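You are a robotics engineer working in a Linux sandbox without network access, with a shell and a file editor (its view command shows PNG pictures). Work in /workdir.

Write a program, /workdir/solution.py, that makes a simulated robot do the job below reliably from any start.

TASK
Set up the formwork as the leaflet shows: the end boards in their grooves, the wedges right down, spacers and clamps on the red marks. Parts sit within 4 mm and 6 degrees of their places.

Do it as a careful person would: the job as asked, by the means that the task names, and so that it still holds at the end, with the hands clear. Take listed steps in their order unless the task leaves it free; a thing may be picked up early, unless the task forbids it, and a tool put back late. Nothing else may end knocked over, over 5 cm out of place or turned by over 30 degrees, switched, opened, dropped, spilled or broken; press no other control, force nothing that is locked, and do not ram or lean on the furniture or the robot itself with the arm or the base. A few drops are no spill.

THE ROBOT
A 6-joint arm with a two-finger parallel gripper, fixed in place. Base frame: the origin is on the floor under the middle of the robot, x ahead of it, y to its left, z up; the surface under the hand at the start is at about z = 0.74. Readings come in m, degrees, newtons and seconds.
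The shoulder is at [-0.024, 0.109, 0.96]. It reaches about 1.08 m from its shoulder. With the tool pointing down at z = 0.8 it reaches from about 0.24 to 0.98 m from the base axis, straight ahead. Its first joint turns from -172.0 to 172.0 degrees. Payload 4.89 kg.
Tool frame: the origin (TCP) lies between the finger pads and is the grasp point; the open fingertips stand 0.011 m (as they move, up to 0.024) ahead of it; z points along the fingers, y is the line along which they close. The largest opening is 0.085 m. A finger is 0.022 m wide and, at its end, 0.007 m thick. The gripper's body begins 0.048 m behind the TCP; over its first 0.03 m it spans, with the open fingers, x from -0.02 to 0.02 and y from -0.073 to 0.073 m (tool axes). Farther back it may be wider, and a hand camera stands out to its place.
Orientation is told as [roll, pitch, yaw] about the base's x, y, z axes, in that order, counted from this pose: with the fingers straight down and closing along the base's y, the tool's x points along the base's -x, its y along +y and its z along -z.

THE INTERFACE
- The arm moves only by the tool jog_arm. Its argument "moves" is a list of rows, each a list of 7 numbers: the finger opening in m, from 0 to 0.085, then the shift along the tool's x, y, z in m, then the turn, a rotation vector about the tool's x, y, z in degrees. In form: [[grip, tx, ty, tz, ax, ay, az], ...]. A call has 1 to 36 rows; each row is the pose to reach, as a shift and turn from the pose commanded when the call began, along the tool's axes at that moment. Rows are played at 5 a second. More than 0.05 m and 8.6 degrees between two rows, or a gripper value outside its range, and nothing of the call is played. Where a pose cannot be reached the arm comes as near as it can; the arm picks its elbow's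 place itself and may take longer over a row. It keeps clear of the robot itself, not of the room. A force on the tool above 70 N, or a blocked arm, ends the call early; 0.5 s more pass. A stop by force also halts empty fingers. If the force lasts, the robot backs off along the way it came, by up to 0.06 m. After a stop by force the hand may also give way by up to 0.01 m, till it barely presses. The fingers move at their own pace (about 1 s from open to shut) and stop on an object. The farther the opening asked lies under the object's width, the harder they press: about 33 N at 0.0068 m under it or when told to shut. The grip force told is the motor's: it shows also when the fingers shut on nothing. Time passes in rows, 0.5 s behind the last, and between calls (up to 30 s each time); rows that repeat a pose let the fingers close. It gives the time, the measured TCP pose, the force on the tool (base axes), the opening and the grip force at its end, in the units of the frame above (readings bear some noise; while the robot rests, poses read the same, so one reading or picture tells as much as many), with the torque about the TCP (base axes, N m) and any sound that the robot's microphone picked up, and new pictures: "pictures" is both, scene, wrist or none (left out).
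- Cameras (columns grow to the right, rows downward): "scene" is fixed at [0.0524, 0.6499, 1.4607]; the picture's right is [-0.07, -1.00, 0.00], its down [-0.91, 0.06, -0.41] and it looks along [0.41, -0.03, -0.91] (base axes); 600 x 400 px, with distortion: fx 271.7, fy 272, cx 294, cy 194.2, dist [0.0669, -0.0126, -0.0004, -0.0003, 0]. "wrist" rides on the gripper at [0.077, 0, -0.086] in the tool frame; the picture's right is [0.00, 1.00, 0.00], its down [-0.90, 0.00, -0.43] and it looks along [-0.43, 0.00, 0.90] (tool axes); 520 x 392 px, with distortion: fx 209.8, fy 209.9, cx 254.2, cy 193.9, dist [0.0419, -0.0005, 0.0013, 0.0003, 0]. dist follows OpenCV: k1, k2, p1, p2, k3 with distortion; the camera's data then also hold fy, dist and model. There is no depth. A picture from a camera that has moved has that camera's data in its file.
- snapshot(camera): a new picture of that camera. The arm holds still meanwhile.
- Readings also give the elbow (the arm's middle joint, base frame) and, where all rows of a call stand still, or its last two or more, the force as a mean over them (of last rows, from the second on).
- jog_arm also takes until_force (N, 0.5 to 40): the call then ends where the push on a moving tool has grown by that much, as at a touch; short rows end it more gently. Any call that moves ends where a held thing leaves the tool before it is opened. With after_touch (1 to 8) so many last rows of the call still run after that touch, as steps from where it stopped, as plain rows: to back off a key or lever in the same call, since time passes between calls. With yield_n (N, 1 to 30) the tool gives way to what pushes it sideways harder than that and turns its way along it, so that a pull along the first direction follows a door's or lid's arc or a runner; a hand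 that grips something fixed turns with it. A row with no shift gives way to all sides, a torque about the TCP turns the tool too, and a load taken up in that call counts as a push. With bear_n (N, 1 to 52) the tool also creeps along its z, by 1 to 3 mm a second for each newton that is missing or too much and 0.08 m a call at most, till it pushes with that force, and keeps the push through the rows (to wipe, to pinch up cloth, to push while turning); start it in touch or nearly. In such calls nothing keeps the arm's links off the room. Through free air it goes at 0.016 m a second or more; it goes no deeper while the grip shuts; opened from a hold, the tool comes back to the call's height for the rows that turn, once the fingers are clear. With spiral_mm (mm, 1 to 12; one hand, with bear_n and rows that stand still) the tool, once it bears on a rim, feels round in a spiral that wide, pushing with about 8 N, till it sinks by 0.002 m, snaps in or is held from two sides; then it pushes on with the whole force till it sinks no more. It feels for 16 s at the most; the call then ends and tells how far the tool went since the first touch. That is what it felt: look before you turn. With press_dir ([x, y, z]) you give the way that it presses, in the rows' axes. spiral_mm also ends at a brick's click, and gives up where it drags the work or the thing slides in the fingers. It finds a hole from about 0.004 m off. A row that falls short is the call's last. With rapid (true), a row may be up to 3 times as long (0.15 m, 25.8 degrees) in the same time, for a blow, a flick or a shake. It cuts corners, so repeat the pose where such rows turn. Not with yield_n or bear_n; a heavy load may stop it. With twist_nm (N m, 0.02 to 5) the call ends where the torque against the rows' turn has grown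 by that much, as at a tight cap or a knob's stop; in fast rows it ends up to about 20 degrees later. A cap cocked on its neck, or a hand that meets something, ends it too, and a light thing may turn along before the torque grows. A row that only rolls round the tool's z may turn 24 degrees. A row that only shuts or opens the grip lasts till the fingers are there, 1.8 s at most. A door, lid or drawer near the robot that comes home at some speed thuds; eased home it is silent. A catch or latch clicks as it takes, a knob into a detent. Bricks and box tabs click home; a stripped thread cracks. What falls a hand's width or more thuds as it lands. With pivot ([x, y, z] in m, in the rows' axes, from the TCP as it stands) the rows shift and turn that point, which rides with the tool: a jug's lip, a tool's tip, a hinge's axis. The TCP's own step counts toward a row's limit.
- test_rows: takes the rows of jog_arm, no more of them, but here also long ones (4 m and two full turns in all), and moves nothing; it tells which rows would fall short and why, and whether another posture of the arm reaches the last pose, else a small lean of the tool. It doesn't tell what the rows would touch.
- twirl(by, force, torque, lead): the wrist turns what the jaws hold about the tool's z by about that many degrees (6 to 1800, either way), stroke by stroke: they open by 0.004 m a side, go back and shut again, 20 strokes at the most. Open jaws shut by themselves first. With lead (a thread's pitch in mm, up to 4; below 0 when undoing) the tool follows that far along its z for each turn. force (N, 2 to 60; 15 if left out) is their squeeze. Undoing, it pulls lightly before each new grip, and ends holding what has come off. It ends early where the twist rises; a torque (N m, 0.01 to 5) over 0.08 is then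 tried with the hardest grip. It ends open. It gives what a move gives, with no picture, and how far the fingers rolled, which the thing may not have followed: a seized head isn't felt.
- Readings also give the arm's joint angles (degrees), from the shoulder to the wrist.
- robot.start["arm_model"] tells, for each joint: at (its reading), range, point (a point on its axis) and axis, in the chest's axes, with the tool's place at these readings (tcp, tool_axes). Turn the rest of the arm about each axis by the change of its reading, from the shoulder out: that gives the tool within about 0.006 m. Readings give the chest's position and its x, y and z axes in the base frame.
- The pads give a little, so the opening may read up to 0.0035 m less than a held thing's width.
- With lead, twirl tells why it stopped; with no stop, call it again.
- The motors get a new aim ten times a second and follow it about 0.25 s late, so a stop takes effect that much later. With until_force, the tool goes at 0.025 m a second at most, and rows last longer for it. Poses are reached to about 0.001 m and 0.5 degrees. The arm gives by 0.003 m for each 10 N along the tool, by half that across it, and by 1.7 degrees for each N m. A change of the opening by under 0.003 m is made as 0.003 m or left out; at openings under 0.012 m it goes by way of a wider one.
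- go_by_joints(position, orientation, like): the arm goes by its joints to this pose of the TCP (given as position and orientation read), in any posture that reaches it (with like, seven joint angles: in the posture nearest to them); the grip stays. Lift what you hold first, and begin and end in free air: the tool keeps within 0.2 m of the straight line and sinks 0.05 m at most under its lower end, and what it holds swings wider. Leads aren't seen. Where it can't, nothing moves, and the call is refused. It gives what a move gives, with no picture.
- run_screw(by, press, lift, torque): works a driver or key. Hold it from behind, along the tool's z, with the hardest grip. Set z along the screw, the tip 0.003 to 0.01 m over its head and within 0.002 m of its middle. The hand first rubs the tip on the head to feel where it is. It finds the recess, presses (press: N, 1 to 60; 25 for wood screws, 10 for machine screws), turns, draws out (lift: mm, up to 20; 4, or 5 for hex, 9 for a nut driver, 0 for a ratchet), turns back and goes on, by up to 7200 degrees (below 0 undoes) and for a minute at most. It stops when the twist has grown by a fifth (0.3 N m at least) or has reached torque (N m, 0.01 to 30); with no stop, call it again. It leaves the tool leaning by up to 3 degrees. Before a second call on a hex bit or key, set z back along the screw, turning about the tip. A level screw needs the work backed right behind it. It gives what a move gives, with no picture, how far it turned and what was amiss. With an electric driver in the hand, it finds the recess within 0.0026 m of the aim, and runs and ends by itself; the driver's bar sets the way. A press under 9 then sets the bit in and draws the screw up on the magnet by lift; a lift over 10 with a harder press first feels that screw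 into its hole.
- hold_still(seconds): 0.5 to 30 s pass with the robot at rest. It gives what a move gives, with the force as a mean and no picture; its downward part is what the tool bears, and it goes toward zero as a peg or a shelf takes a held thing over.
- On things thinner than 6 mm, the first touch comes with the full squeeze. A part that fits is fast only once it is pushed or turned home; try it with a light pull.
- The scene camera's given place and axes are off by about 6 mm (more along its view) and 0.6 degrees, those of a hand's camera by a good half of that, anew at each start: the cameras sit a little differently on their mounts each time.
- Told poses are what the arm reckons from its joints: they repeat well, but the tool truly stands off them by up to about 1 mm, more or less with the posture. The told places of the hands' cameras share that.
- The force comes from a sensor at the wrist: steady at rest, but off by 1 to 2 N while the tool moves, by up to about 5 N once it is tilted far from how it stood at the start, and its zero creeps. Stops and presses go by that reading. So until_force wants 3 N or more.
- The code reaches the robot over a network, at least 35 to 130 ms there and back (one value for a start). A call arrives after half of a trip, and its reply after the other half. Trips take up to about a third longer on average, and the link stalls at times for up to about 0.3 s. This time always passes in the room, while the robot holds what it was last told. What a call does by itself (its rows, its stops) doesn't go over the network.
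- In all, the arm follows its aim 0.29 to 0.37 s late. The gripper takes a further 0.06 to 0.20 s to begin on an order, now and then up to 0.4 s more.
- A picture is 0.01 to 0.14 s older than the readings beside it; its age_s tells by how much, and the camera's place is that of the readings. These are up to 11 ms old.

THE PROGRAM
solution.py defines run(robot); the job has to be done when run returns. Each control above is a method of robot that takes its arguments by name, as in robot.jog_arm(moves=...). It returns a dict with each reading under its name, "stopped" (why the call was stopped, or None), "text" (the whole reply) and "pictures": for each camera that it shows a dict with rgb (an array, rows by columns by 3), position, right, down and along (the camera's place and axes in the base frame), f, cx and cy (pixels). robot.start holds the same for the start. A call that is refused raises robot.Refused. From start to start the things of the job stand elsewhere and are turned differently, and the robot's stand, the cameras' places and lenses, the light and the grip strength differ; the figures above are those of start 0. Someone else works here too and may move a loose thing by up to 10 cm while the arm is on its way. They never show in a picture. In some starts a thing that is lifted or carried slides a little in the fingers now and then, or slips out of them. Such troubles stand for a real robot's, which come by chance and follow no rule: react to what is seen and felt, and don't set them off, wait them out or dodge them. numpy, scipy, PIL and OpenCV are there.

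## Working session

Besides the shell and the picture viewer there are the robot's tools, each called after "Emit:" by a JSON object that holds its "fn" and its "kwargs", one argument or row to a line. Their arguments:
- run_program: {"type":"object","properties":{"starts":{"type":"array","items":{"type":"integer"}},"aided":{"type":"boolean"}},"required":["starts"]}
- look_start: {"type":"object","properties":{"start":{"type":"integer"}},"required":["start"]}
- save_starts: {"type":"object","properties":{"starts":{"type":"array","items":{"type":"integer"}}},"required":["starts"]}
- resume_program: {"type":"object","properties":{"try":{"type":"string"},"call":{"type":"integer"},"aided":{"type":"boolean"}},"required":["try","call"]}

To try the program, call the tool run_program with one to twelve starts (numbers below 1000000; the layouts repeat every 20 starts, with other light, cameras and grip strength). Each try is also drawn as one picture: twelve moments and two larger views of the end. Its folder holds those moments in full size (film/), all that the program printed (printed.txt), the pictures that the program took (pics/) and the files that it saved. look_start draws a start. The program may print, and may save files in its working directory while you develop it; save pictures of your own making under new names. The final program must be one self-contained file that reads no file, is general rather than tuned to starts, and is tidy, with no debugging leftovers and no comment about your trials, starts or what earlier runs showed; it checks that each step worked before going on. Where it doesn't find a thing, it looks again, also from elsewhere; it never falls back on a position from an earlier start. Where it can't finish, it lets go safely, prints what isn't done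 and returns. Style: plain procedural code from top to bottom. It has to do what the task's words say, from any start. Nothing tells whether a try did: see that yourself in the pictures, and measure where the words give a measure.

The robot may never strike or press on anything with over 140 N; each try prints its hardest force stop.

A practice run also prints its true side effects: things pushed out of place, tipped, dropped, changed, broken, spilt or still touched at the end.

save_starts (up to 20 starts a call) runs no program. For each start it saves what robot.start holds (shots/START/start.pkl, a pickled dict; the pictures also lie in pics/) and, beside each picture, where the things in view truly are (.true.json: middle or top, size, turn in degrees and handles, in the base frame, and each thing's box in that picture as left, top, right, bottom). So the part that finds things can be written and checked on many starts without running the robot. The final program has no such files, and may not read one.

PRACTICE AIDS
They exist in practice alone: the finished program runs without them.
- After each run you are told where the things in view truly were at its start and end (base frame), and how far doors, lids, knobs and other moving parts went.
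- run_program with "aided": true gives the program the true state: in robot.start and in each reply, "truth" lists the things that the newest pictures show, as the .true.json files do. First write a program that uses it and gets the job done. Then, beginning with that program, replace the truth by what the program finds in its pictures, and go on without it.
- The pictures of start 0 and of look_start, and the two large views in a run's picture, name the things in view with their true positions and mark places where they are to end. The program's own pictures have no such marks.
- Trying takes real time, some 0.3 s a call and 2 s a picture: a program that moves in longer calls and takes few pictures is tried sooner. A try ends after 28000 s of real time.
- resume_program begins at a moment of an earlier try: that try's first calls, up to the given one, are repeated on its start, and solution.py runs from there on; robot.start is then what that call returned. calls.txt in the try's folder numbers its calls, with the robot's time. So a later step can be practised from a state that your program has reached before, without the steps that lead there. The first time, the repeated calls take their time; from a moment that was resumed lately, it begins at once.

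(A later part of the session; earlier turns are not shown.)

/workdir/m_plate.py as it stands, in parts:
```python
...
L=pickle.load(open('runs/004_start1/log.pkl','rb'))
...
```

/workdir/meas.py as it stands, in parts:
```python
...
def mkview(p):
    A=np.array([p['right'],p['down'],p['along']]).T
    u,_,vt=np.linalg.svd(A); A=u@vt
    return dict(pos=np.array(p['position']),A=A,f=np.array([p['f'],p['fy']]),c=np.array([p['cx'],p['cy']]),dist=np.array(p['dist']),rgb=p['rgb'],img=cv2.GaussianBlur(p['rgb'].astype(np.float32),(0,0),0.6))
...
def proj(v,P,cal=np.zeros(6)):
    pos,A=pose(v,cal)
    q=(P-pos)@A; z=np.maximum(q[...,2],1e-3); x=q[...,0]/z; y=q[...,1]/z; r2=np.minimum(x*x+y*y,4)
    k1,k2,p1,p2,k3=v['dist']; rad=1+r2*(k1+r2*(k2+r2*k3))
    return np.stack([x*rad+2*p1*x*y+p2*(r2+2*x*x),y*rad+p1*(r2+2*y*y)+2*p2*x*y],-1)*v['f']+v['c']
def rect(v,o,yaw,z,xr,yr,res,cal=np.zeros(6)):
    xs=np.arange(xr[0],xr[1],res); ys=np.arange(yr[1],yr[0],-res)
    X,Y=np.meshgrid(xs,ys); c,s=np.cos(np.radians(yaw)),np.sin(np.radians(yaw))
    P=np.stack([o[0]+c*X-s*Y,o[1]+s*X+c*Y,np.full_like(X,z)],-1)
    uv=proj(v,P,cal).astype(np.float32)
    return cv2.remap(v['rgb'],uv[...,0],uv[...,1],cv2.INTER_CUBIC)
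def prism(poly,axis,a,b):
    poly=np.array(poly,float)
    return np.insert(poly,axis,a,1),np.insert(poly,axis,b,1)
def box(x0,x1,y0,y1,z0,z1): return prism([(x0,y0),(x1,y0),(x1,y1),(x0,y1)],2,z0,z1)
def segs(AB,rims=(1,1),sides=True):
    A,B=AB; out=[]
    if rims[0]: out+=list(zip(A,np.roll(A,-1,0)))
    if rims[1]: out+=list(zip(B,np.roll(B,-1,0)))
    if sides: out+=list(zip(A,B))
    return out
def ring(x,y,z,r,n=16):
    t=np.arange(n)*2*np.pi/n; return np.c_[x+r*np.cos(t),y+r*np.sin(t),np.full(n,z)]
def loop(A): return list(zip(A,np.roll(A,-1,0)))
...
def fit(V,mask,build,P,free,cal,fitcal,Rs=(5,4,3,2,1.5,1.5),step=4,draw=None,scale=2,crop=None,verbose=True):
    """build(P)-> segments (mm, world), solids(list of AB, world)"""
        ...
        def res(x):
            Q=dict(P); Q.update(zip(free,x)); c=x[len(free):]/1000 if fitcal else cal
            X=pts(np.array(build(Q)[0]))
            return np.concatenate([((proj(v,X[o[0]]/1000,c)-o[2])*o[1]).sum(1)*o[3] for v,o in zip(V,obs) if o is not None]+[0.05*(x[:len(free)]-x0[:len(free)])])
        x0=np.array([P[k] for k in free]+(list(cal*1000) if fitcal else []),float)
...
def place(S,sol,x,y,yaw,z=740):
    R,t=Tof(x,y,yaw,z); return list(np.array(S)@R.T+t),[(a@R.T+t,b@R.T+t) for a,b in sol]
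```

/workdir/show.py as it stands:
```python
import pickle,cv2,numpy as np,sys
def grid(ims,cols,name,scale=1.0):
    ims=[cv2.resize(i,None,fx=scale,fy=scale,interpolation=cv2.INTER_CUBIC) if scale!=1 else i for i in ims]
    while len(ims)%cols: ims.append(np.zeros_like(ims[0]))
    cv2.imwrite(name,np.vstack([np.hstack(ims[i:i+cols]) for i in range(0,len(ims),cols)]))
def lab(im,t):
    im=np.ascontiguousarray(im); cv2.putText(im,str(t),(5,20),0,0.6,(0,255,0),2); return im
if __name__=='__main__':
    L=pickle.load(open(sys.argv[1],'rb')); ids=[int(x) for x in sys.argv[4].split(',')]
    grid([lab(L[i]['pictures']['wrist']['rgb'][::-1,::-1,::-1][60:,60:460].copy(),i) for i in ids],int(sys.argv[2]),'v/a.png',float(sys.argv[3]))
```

View /workdir/v/a.png

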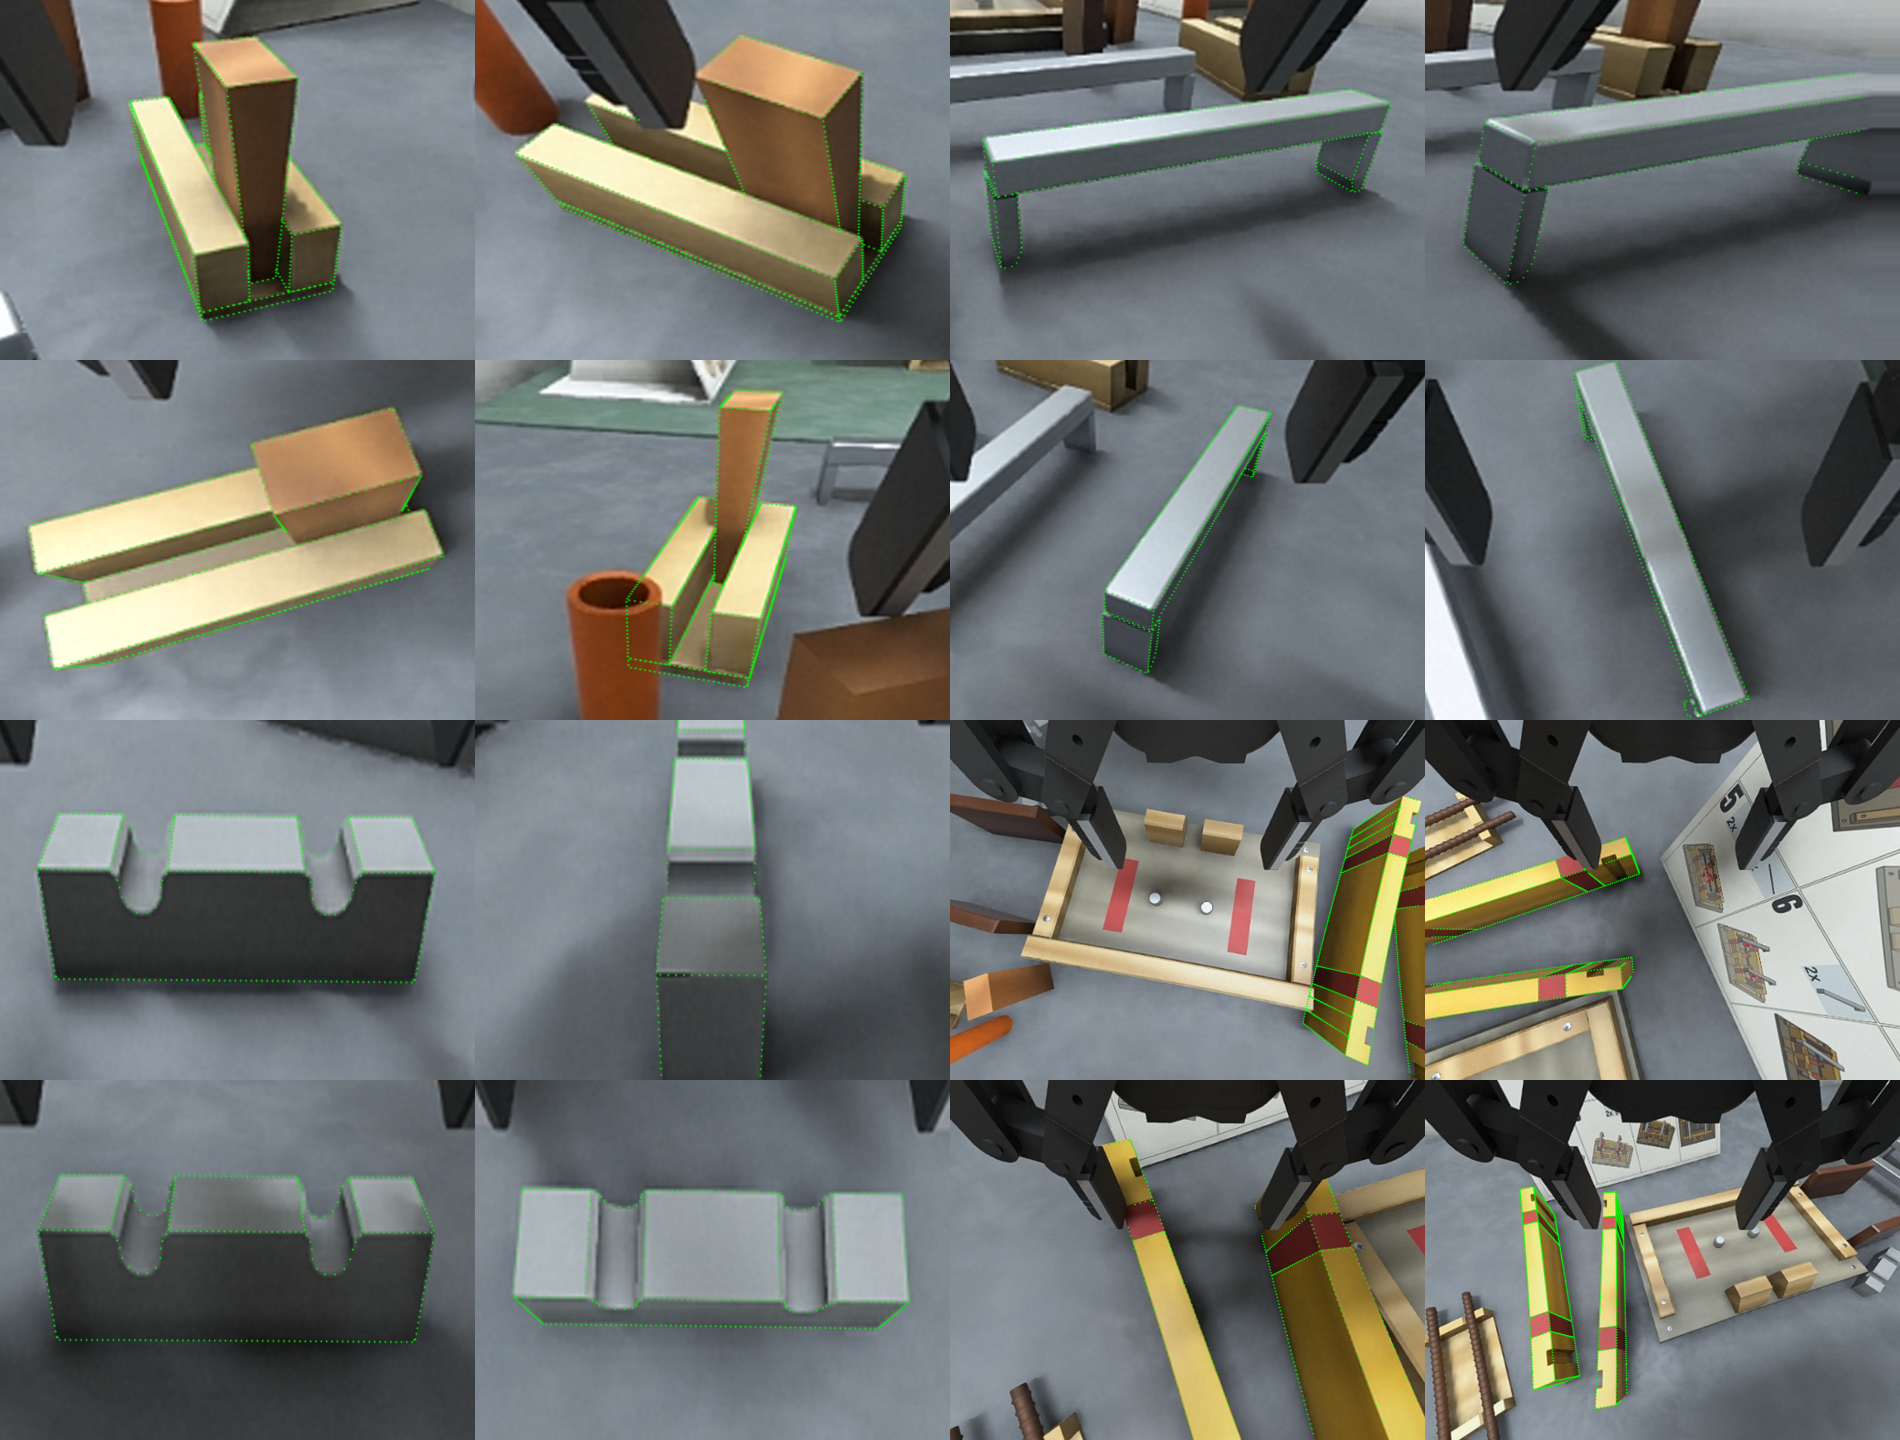

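```bash
cd /workdir; cat > m2.py <<'EOF'
from meas import *
import sys,glob,json
from m_plate import plate,mask as mask1,V as V1
P0,cal1=pickle.load(open('plate.pkl','rb'))
V=[]
for f in sorted(glob.glob('runs/003_start4/pics/*wrist.png'))[1:]:
    p=json.load(open(f[:-3]+'json')); p['rgb']=cv2.imread(f)[...,::-1].copy(); V.append(mkview(p))
mask=cv2.dilate(mask1.astype(np.uint8),np.ones((9,9)))>0
def G(P): return type('P',(),P)
P=dict(P0); P.update(x=700,y=152,yaw=-90.3)
for x in (690,695,700,705):
  for y in (148,154):
    P.update(x=x,y=y); 
    Q,_=fit([V[9]],mask,plate,P,['x','y','yaw'],np.zeros(6),False,Rs=(8,5,3,2),verbose=(x==695))
P.update(x=695,y=150); 
P,cal=fit([V[i] for i in (9,10,11,13,14,15,16)],mask,plate,P,['x','y','yaw'],np.zeros(6),True,Rs=(8,6,5,4,3,2,1.5))
def end(P):
    g=G(P); b=box(-g.t,g.t,-g.l,g.l,0,g.h); return place(segs(b),[b],g.x,g.y,g.yaw)
P=dict(x=735,y=-123,yaw=-9,t=7.5,l=57.5,h=70); fit([V[i] for i in (9,10,13,14)],mask,end,P,list(P),cal,False,step=2)
P=dict(x=680,y=-333,yaw=-6,t=7.5,l=57.5,h=70); fit([V1[i] for i in (4,21,24,26)],mask1,end,P,list(P),cal1,False,step=2)
def rack(P):
    g=G(P); S=[];sol=[]
    for b in [box(-g.w,g.w,-g.l,g.l,0,g.f)]+[box(a,b,s*g.c0,s*g.c1,g.f,g.H) for s in (-1,1) for a,b in ((-g.w2,-g.d-g.r),(-g.d+g.r,g.d-g.r),(g.d+g.r,g.w2))]: S+=segs(b); sol.append(b)
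    return place(S,sol,g.x,g.y,g.yaw)
P=dict(x=556,y=587.5,yaw=-87,w=35,l=71,f=6,w2=37,c0=59,c1=71,H=20,d=20.5,r=6)
fit([V[i] for i in (11,12)],mask,rack,P,list(P),cal,False,step=2,draw=[0,1],scale=3,crop=(700,700)); import shutil; shutil.copy('v/a.png','v/b.png')
def leaf(P):
    g=G(P); A=np.array([[-g.w,g.y0,g.z0],[g.w,g.y0,g.z0],[g.w,g.y1,g.h],[-g.w,g.y1,g.h]]); B=A+[0,2,-1]
    b=box(-g.w,g.w,g.y0+5,g.y2,0,2)
    return place(loop(A)+loop(b[1])[1:],[(A,B),b],g.x,g.y,g.yaw)
for y1 in (10,25,40,55):
  P=dict(x=960,y=158,yaw=-87,w=210,y0=-96,z0=3,y1=y1,h=265,y2=96)
  fit([V[i] for i in (0,1,2,3,4,5,6,7,8,13,14)],mask,leaf,P,['yaw','w','y0','y1','h','y2'],cal,False,Rs=(10,8,5,3,2,1.5),step=4,draw=[0,10] if y1==40 else None,scale=1.35)
a=cv2.imread('v/a.png');b=cv2.imread('v/b.png'); cv2.imwrite('v/a.png',np.vstack([a[:,:1400],b]))
EOF
python3 m2.py
```

```text
n 245 med 0.585 {'x': 692.89, 'y': 154.32, 'yaw': -92.18} [0. 0. 0. 0. 0. 0.]
n 251 med 0.376 {'x': 692.89, 'y': 157.58, 'yaw': -89.94} [0. 0. 0. 0. 0. 0.]
n 857 med 0.572 {'x': 727.88, 'y': 164.18, 'yaw': -90.27} [ 18.06  39.34  11.23  35.7  -16.64  -6.66]
n 116 med 0.308 {'x': 732.56, 'y': -123.74, 'yaw': -13.26, 't': 6.09, 'l': 58.38, 'h': 71.59} [ 18.06  39.34  11.23  35.7  -16.64  -6.66]
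n 799 med 0.186 {'x': 679.57, 'y': -333.33, 'yaw': -6.16, 't': 7.49, 'l': 57.62, 'h': 69.1} [ 1.4   0.28  0.34 -5.45 -5.74 -3.88]
n 389 med 0.308 {'x': 557.37, 'y': 591.1, 'yaw': -87.36, 'w': 30.04, 'l': 68.17, 'f': 10.07, 'w2': 35.93, 'c0': 57.45, 'c1': 72.86, 'H': 15.65, 'd': 19.32, 'r': 4.4} [ 18.06  39.34  11.23  35.7  -16.64  -6.66]
n 362 med 0.372 {'yaw': -89.97, 'w': 209.57, 'y0': -93.62, 'y1': 15.54, 'h': 264.04, 'y2': 125.71} [ 18.06  39.34  11.23  35.7  -16.64  -6.66]
n 549 med 0.256 {'yaw': -86.02, 'w': 211.91, 'y0': -103.34, 'y1': 59.64, 'h': 261.52, 'y2': 113.29} [ 18.06  39.34  11.23  35.7  -16.64  -6.66]
n 553 med 0.255 {'yaw': -85.92, 'w': 211.91, 'y0': -103.35, 'y1': 60.35, 'h': 261.68, 'y2': 112.97} [ 18.06  39.34  11.23  35.7  -16.64  -6.66]
n 544 med 0.411 {'yaw': -86.87, 'w': 212.31, 'y0': -96.71, 'y1': 55.38, 'h': 263.22, 'y2': 116.02} [ 18.06  39.34  11.23  35.7  -16.64  -6.66]
```

View /workdir/v/a.png

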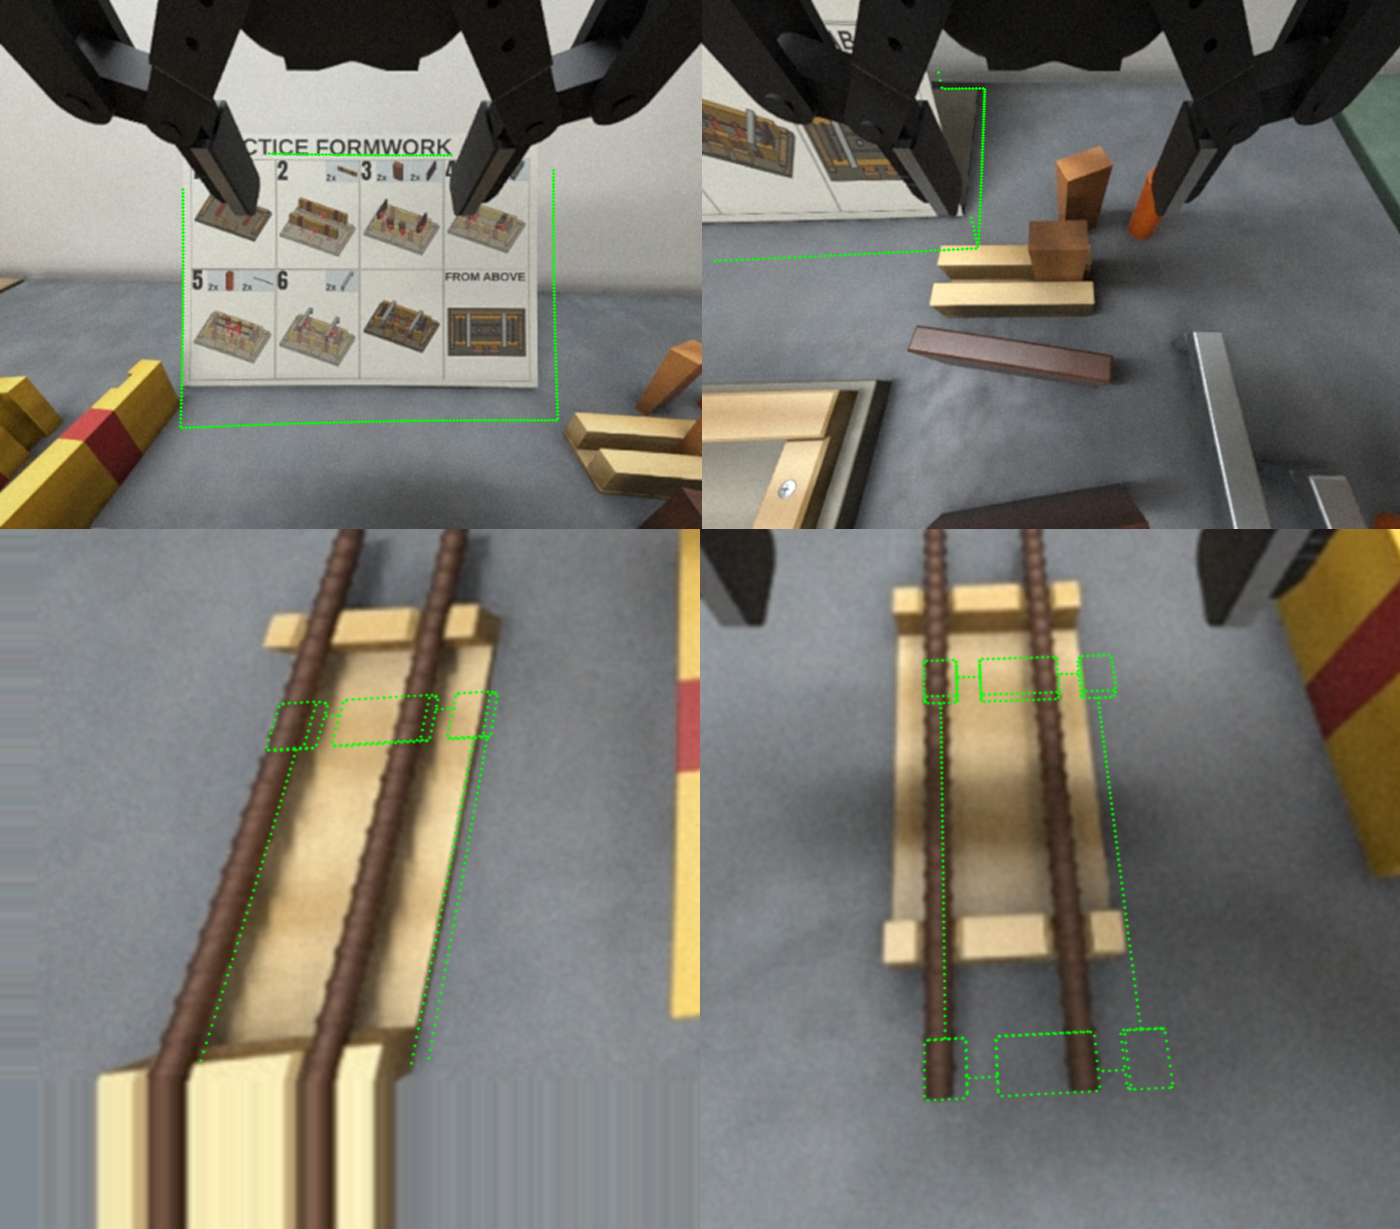

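```bash
cd /workdir; python3 - <<'EOF'
s=open('m2.py').read()
a=s.index("for x in (690"); b=s.index("P,cal=fit([V[i] for i in (9,10,11,13")
s=s[:a]+'''im=rect(V[9],(0.7,0.15),0,0.761,(-.2,.2),(-.2,.2),0.001).astype(int)
m=((im[...,0]-im[...,1]>70)&(abs(im[...,1]-im[...,2])<25)).astype(np.uint8)
n,l,st,ce=cv2.connectedComponentsWithStats(m); c=np.array([ce[k] for k in range(1,n) if 2000<st[k,4]<3200]); print(c)
c=np.c_[500+c[:,0],350-c[:,1]]; P.update(x=c[:,0].mean(),y=c[:,1].mean(),yaw=np.degrees(np.arctan2(*(c[1]-c[0])[::-1]))); print(P['x'],P['y'],P['yaw'])
'''+s[b:]
s=s.replace("Rs=(8,6,5,4,3,2,1.5))","Rs=(4,3,2,1.5,1.5))").replace("for y1 in (10,25,40,55)","for y1 in (40,55)")
open('m2.py','w').write(s)
EOF
python3 m2.py
```

```text
[[122.03568465 105.51742739]
 [122.08803707 272.49031171]]
622.0618608577711 160.99613045195704 -89.98203557014187
n 3274 med 0.191 {'x': 620.65, 'y': 80.72, 'yaw': -90.0} [-80.23  -0.28  -5.53   1.8   -1.14   1.89]
n 240 med 0.29 {'x': 735.22, 'y': -124.8, 'yaw': -9.0, 't': 6.29, 'l': 61.91, 'h': 66.78} [-80.23  -0.28  -5.53   1.8   -1.14   1.89]
n 799 med 0.186 {'x': 679.57, 'y': -333.33, 'yaw': -6.16, 't': 7.49, 'l': 57.62, 'h': 69.1} [ 1.4   0.28  0.34 -5.45 -5.74 -3.88]
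n 422 med 0.169 {'x': 553.48, 'y': 584.85, 'yaw': -87.23, 'w': 38.66, 'l': 67.25, 'f': 3.38, 'w2': 38.81, 'c0': 59.94, 'c1': 71.3, 'H': 19.5, 'd': 26.34, 'r': 12.48} [-80.23  -0.28  -5.53   1.8   -1.14   1.89]
n 781 med 0.242 {'yaw': -87.39, 'w': 211.03, 'y0': -94.05, 'y1': 35.15, 'h': 262.36, 'y2': 90.97} [-80.23  -0.28  -5.53   1.8   -1.14   1.89]
n 794 med 0.247 {'yaw': -87.4, 'w': 207.49, 'y0': -94.06, 'y1': 44.12, 'h': 261.24, 'y2': 91.0} [-80.23  -0.28  -5.53   1.8   -1.14   1.89]
```

View /workdir/v/a.png

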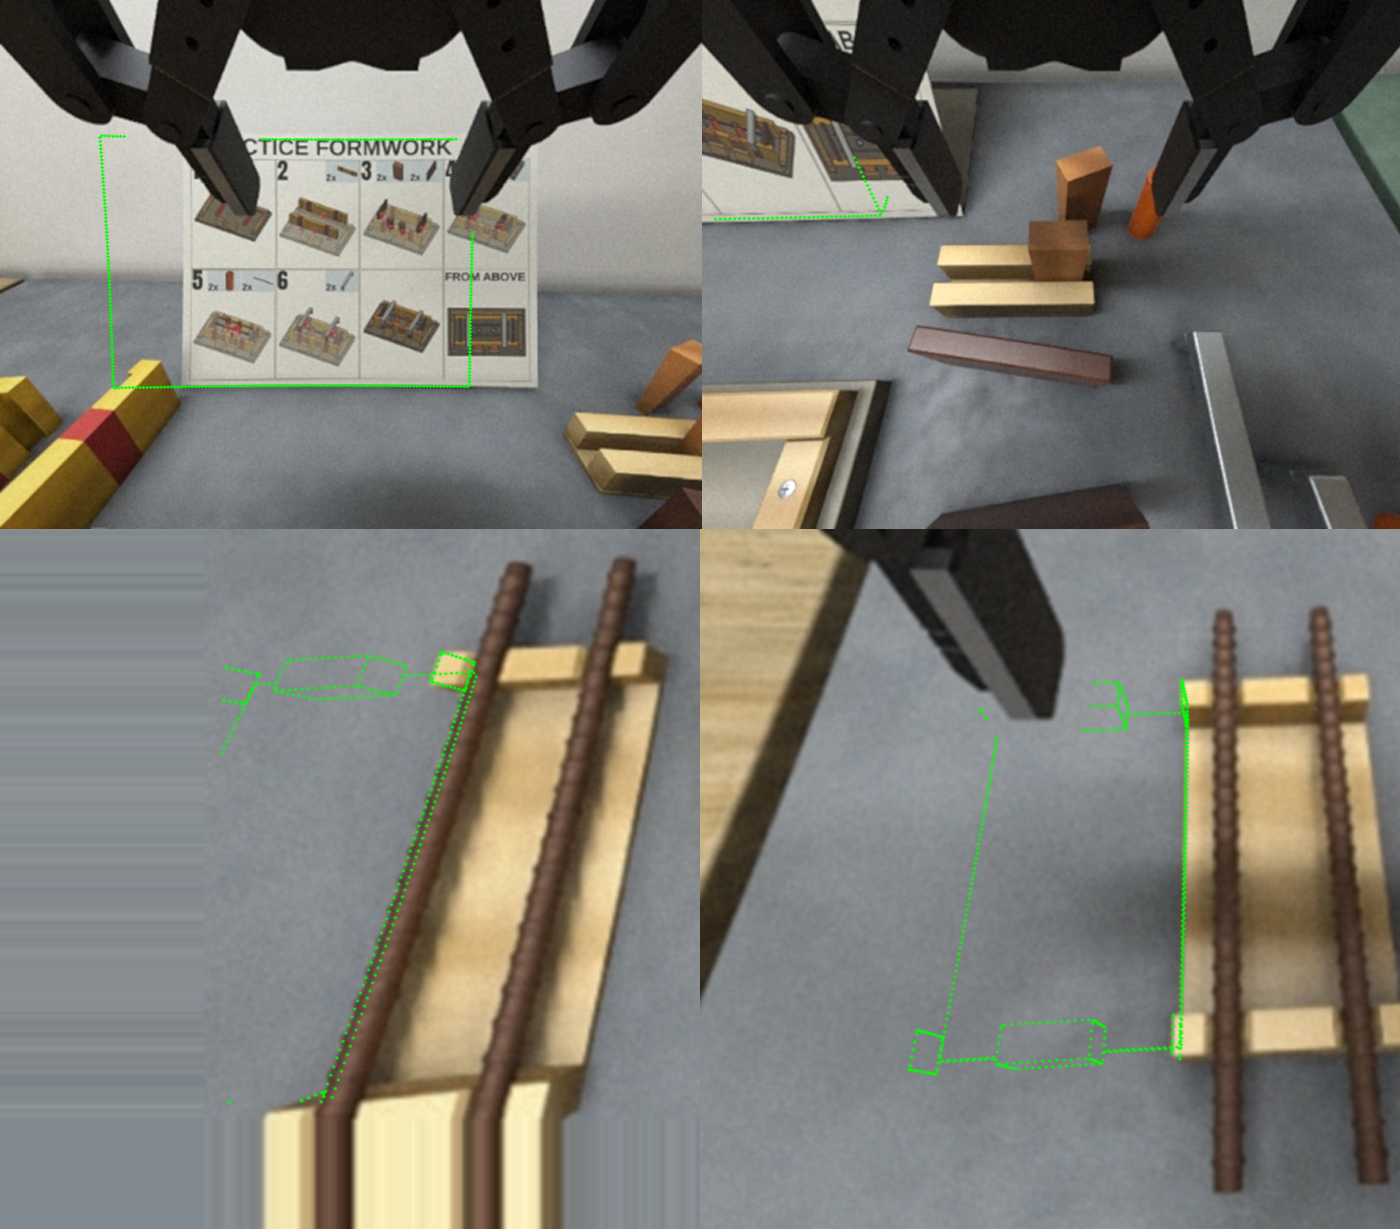

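```bash
cd /workdir; sed -i 's|+\[0.05\*(x\[:len(free)\]-x0\[:len(free)\])\])|+[0.05*(x[:len(free)]-x0[:len(free)]),0.1*x[len(free):]])|' meas.py; python3 m2.py
```

```text
[[122.03568465 105.51742739]
 [122.08803707 272.49031171]]
622.0618608577711 160.99613045195704 -89.98203557014187
n 3276 med 0.189 {'x': 620.2, 'y': 161.09, 'yaw': -89.99} [ 0.17 -0.55 -5.63  1.77 -1.27  1.78]
n 775 med 0.217 {'x': 735.12, 'y': -122.54, 'yaw': -8.59, 't': 7.6, 'l': 57.33, 'h': 68.34} [ 0.17 -0.55 -5.63  1.77 -1.27  1.78]
n 799 med 0.186 {'x': 679.57, 'y': -333.33, 'yaw': -6.16, 't': 7.49, 'l': 57.62, 'h': 69.1} [ 1.4   0.28  0.34 -5.45 -5.74 -3.88]
n 878 med 0.156 {'x': 555.96, 'y': 589.09, 'yaw': -87.32, 'w': 37.09, 'l': 70.66, 'f': 3.89, 'w2': 37.02, 'c0': 58.98, 'c1': 71.3, 'H': 19.78, 'd': 19.99, 'r': 6.84} [ 0.17 -0.55 -5.63  1.77 -1.27  1.78]
n 1288 med 0.381 {'yaw': -87.09, 'w': 212.28, 'y0': -94.71, 'y1': 54.03, 'h': 259.82, 'y2': 98.65} [ 0.17 -0.55 -5.63  1.77 -1.27  1.78]
n 1289 med 0.381 {'yaw': -87.09, 'w': 212.28, 'y0': -94.71, 'y1': 54.03, 'h': 259.81, 'y2': 98.65} [ 0.17 -0.55 -5.63  1.77 -1.27  1.78]
```

View /workdir/v/a.png

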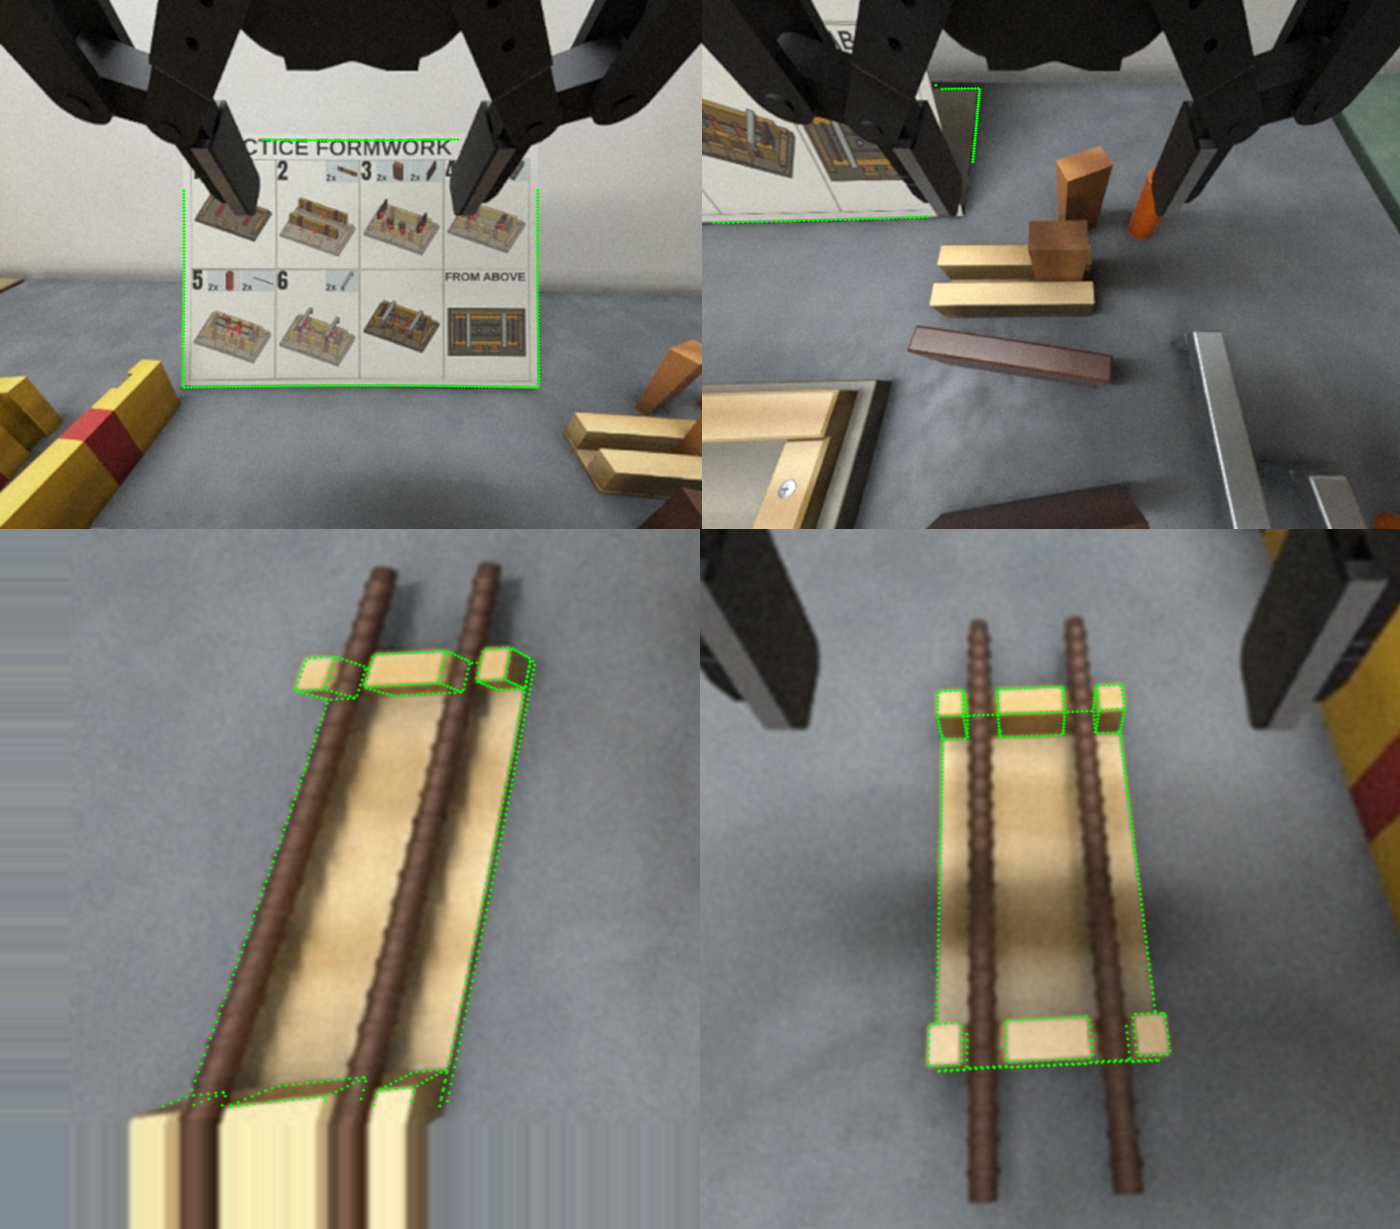

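```bash
cd /workdir; cat > m3.py <<'EOF'
from meas import *
from m_plate import V,L
P0,cal=pickle.load(open('plate.pkl','rb'))
R0=np.diag([-1.,1,-1])
def hand(w):
    th=np.arcsin((w/2-5.7)/57.5); tip=57.5*np.cos(th)-33; y=w/2; ph=np.radians(33)-th
    D=np.array([30.6+31.7*np.cos(ph),-83.5+31.7*np.sin(ph)]); K=np.array([y+25.5,tip-51]); J=np.array([y+7.5,tip-44.5])
    def link(a,b,r): return np.vstack([ring(*a,0,r,8)[:,:2],ring(*b,0,r,8)[:,:2]])
    prof=[(np.array([(0,0),(7,0),(7,-37.5),(0,-37.5)])+[y,tip],11),(np.array([(6,-17),(11,-19),(14.5,-40),(6,-40)])+[y,tip],7.5),(link(J,K,6),7.5),(link(K,D,6),13.5),(link(J,(13.2,-77.5),6),19.5),(link(D,(30.6,-83.5),6),7.5)]
    out=[]
    for p,x in prof:
        p=p[ConvexHull(p).vertices]
        for s in (-1,1): out.append(prism(p*[s,1],0,-x,x))
    out.append(box(-30,30,-32,32,-135,-65))
    return out
ims=[]
for i in (33,36,38,40):
    r=L[i]; R=Rot.from_euler('xyz',r['orientation'],degrees=True).as_matrix()@R0; p=np.array(r['position'])
    im=cv2.resize(V[i]['rgb'][...,::-1],None,fx=3,fy=3,interpolation=cv2.INTER_CUBIC); im=(255*(im/255.)**0.6).astype(np.uint8)
    for b in hand(r['width']*1000):
        if b[0][:,1].mean()<-0.1: continue
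        for a,c in segs(b):
            q=proj(V[i],np.linspace(a,c,6)/1000@R.T+p,cal)
            cv2.polylines(im,[((q+.5)*3-.5).round().astype(np.int32)],False,(0,255,0),1,cv2.LINE_AA)
    ims.append(im[::-1,::-1][:560,150:1100].copy() if i>33 else im[::-1,::-1][:560,0:950].copy())
grid(ims,2,'v/a.png')
EOF
python3 m3.py
```

```text
(no output)
```

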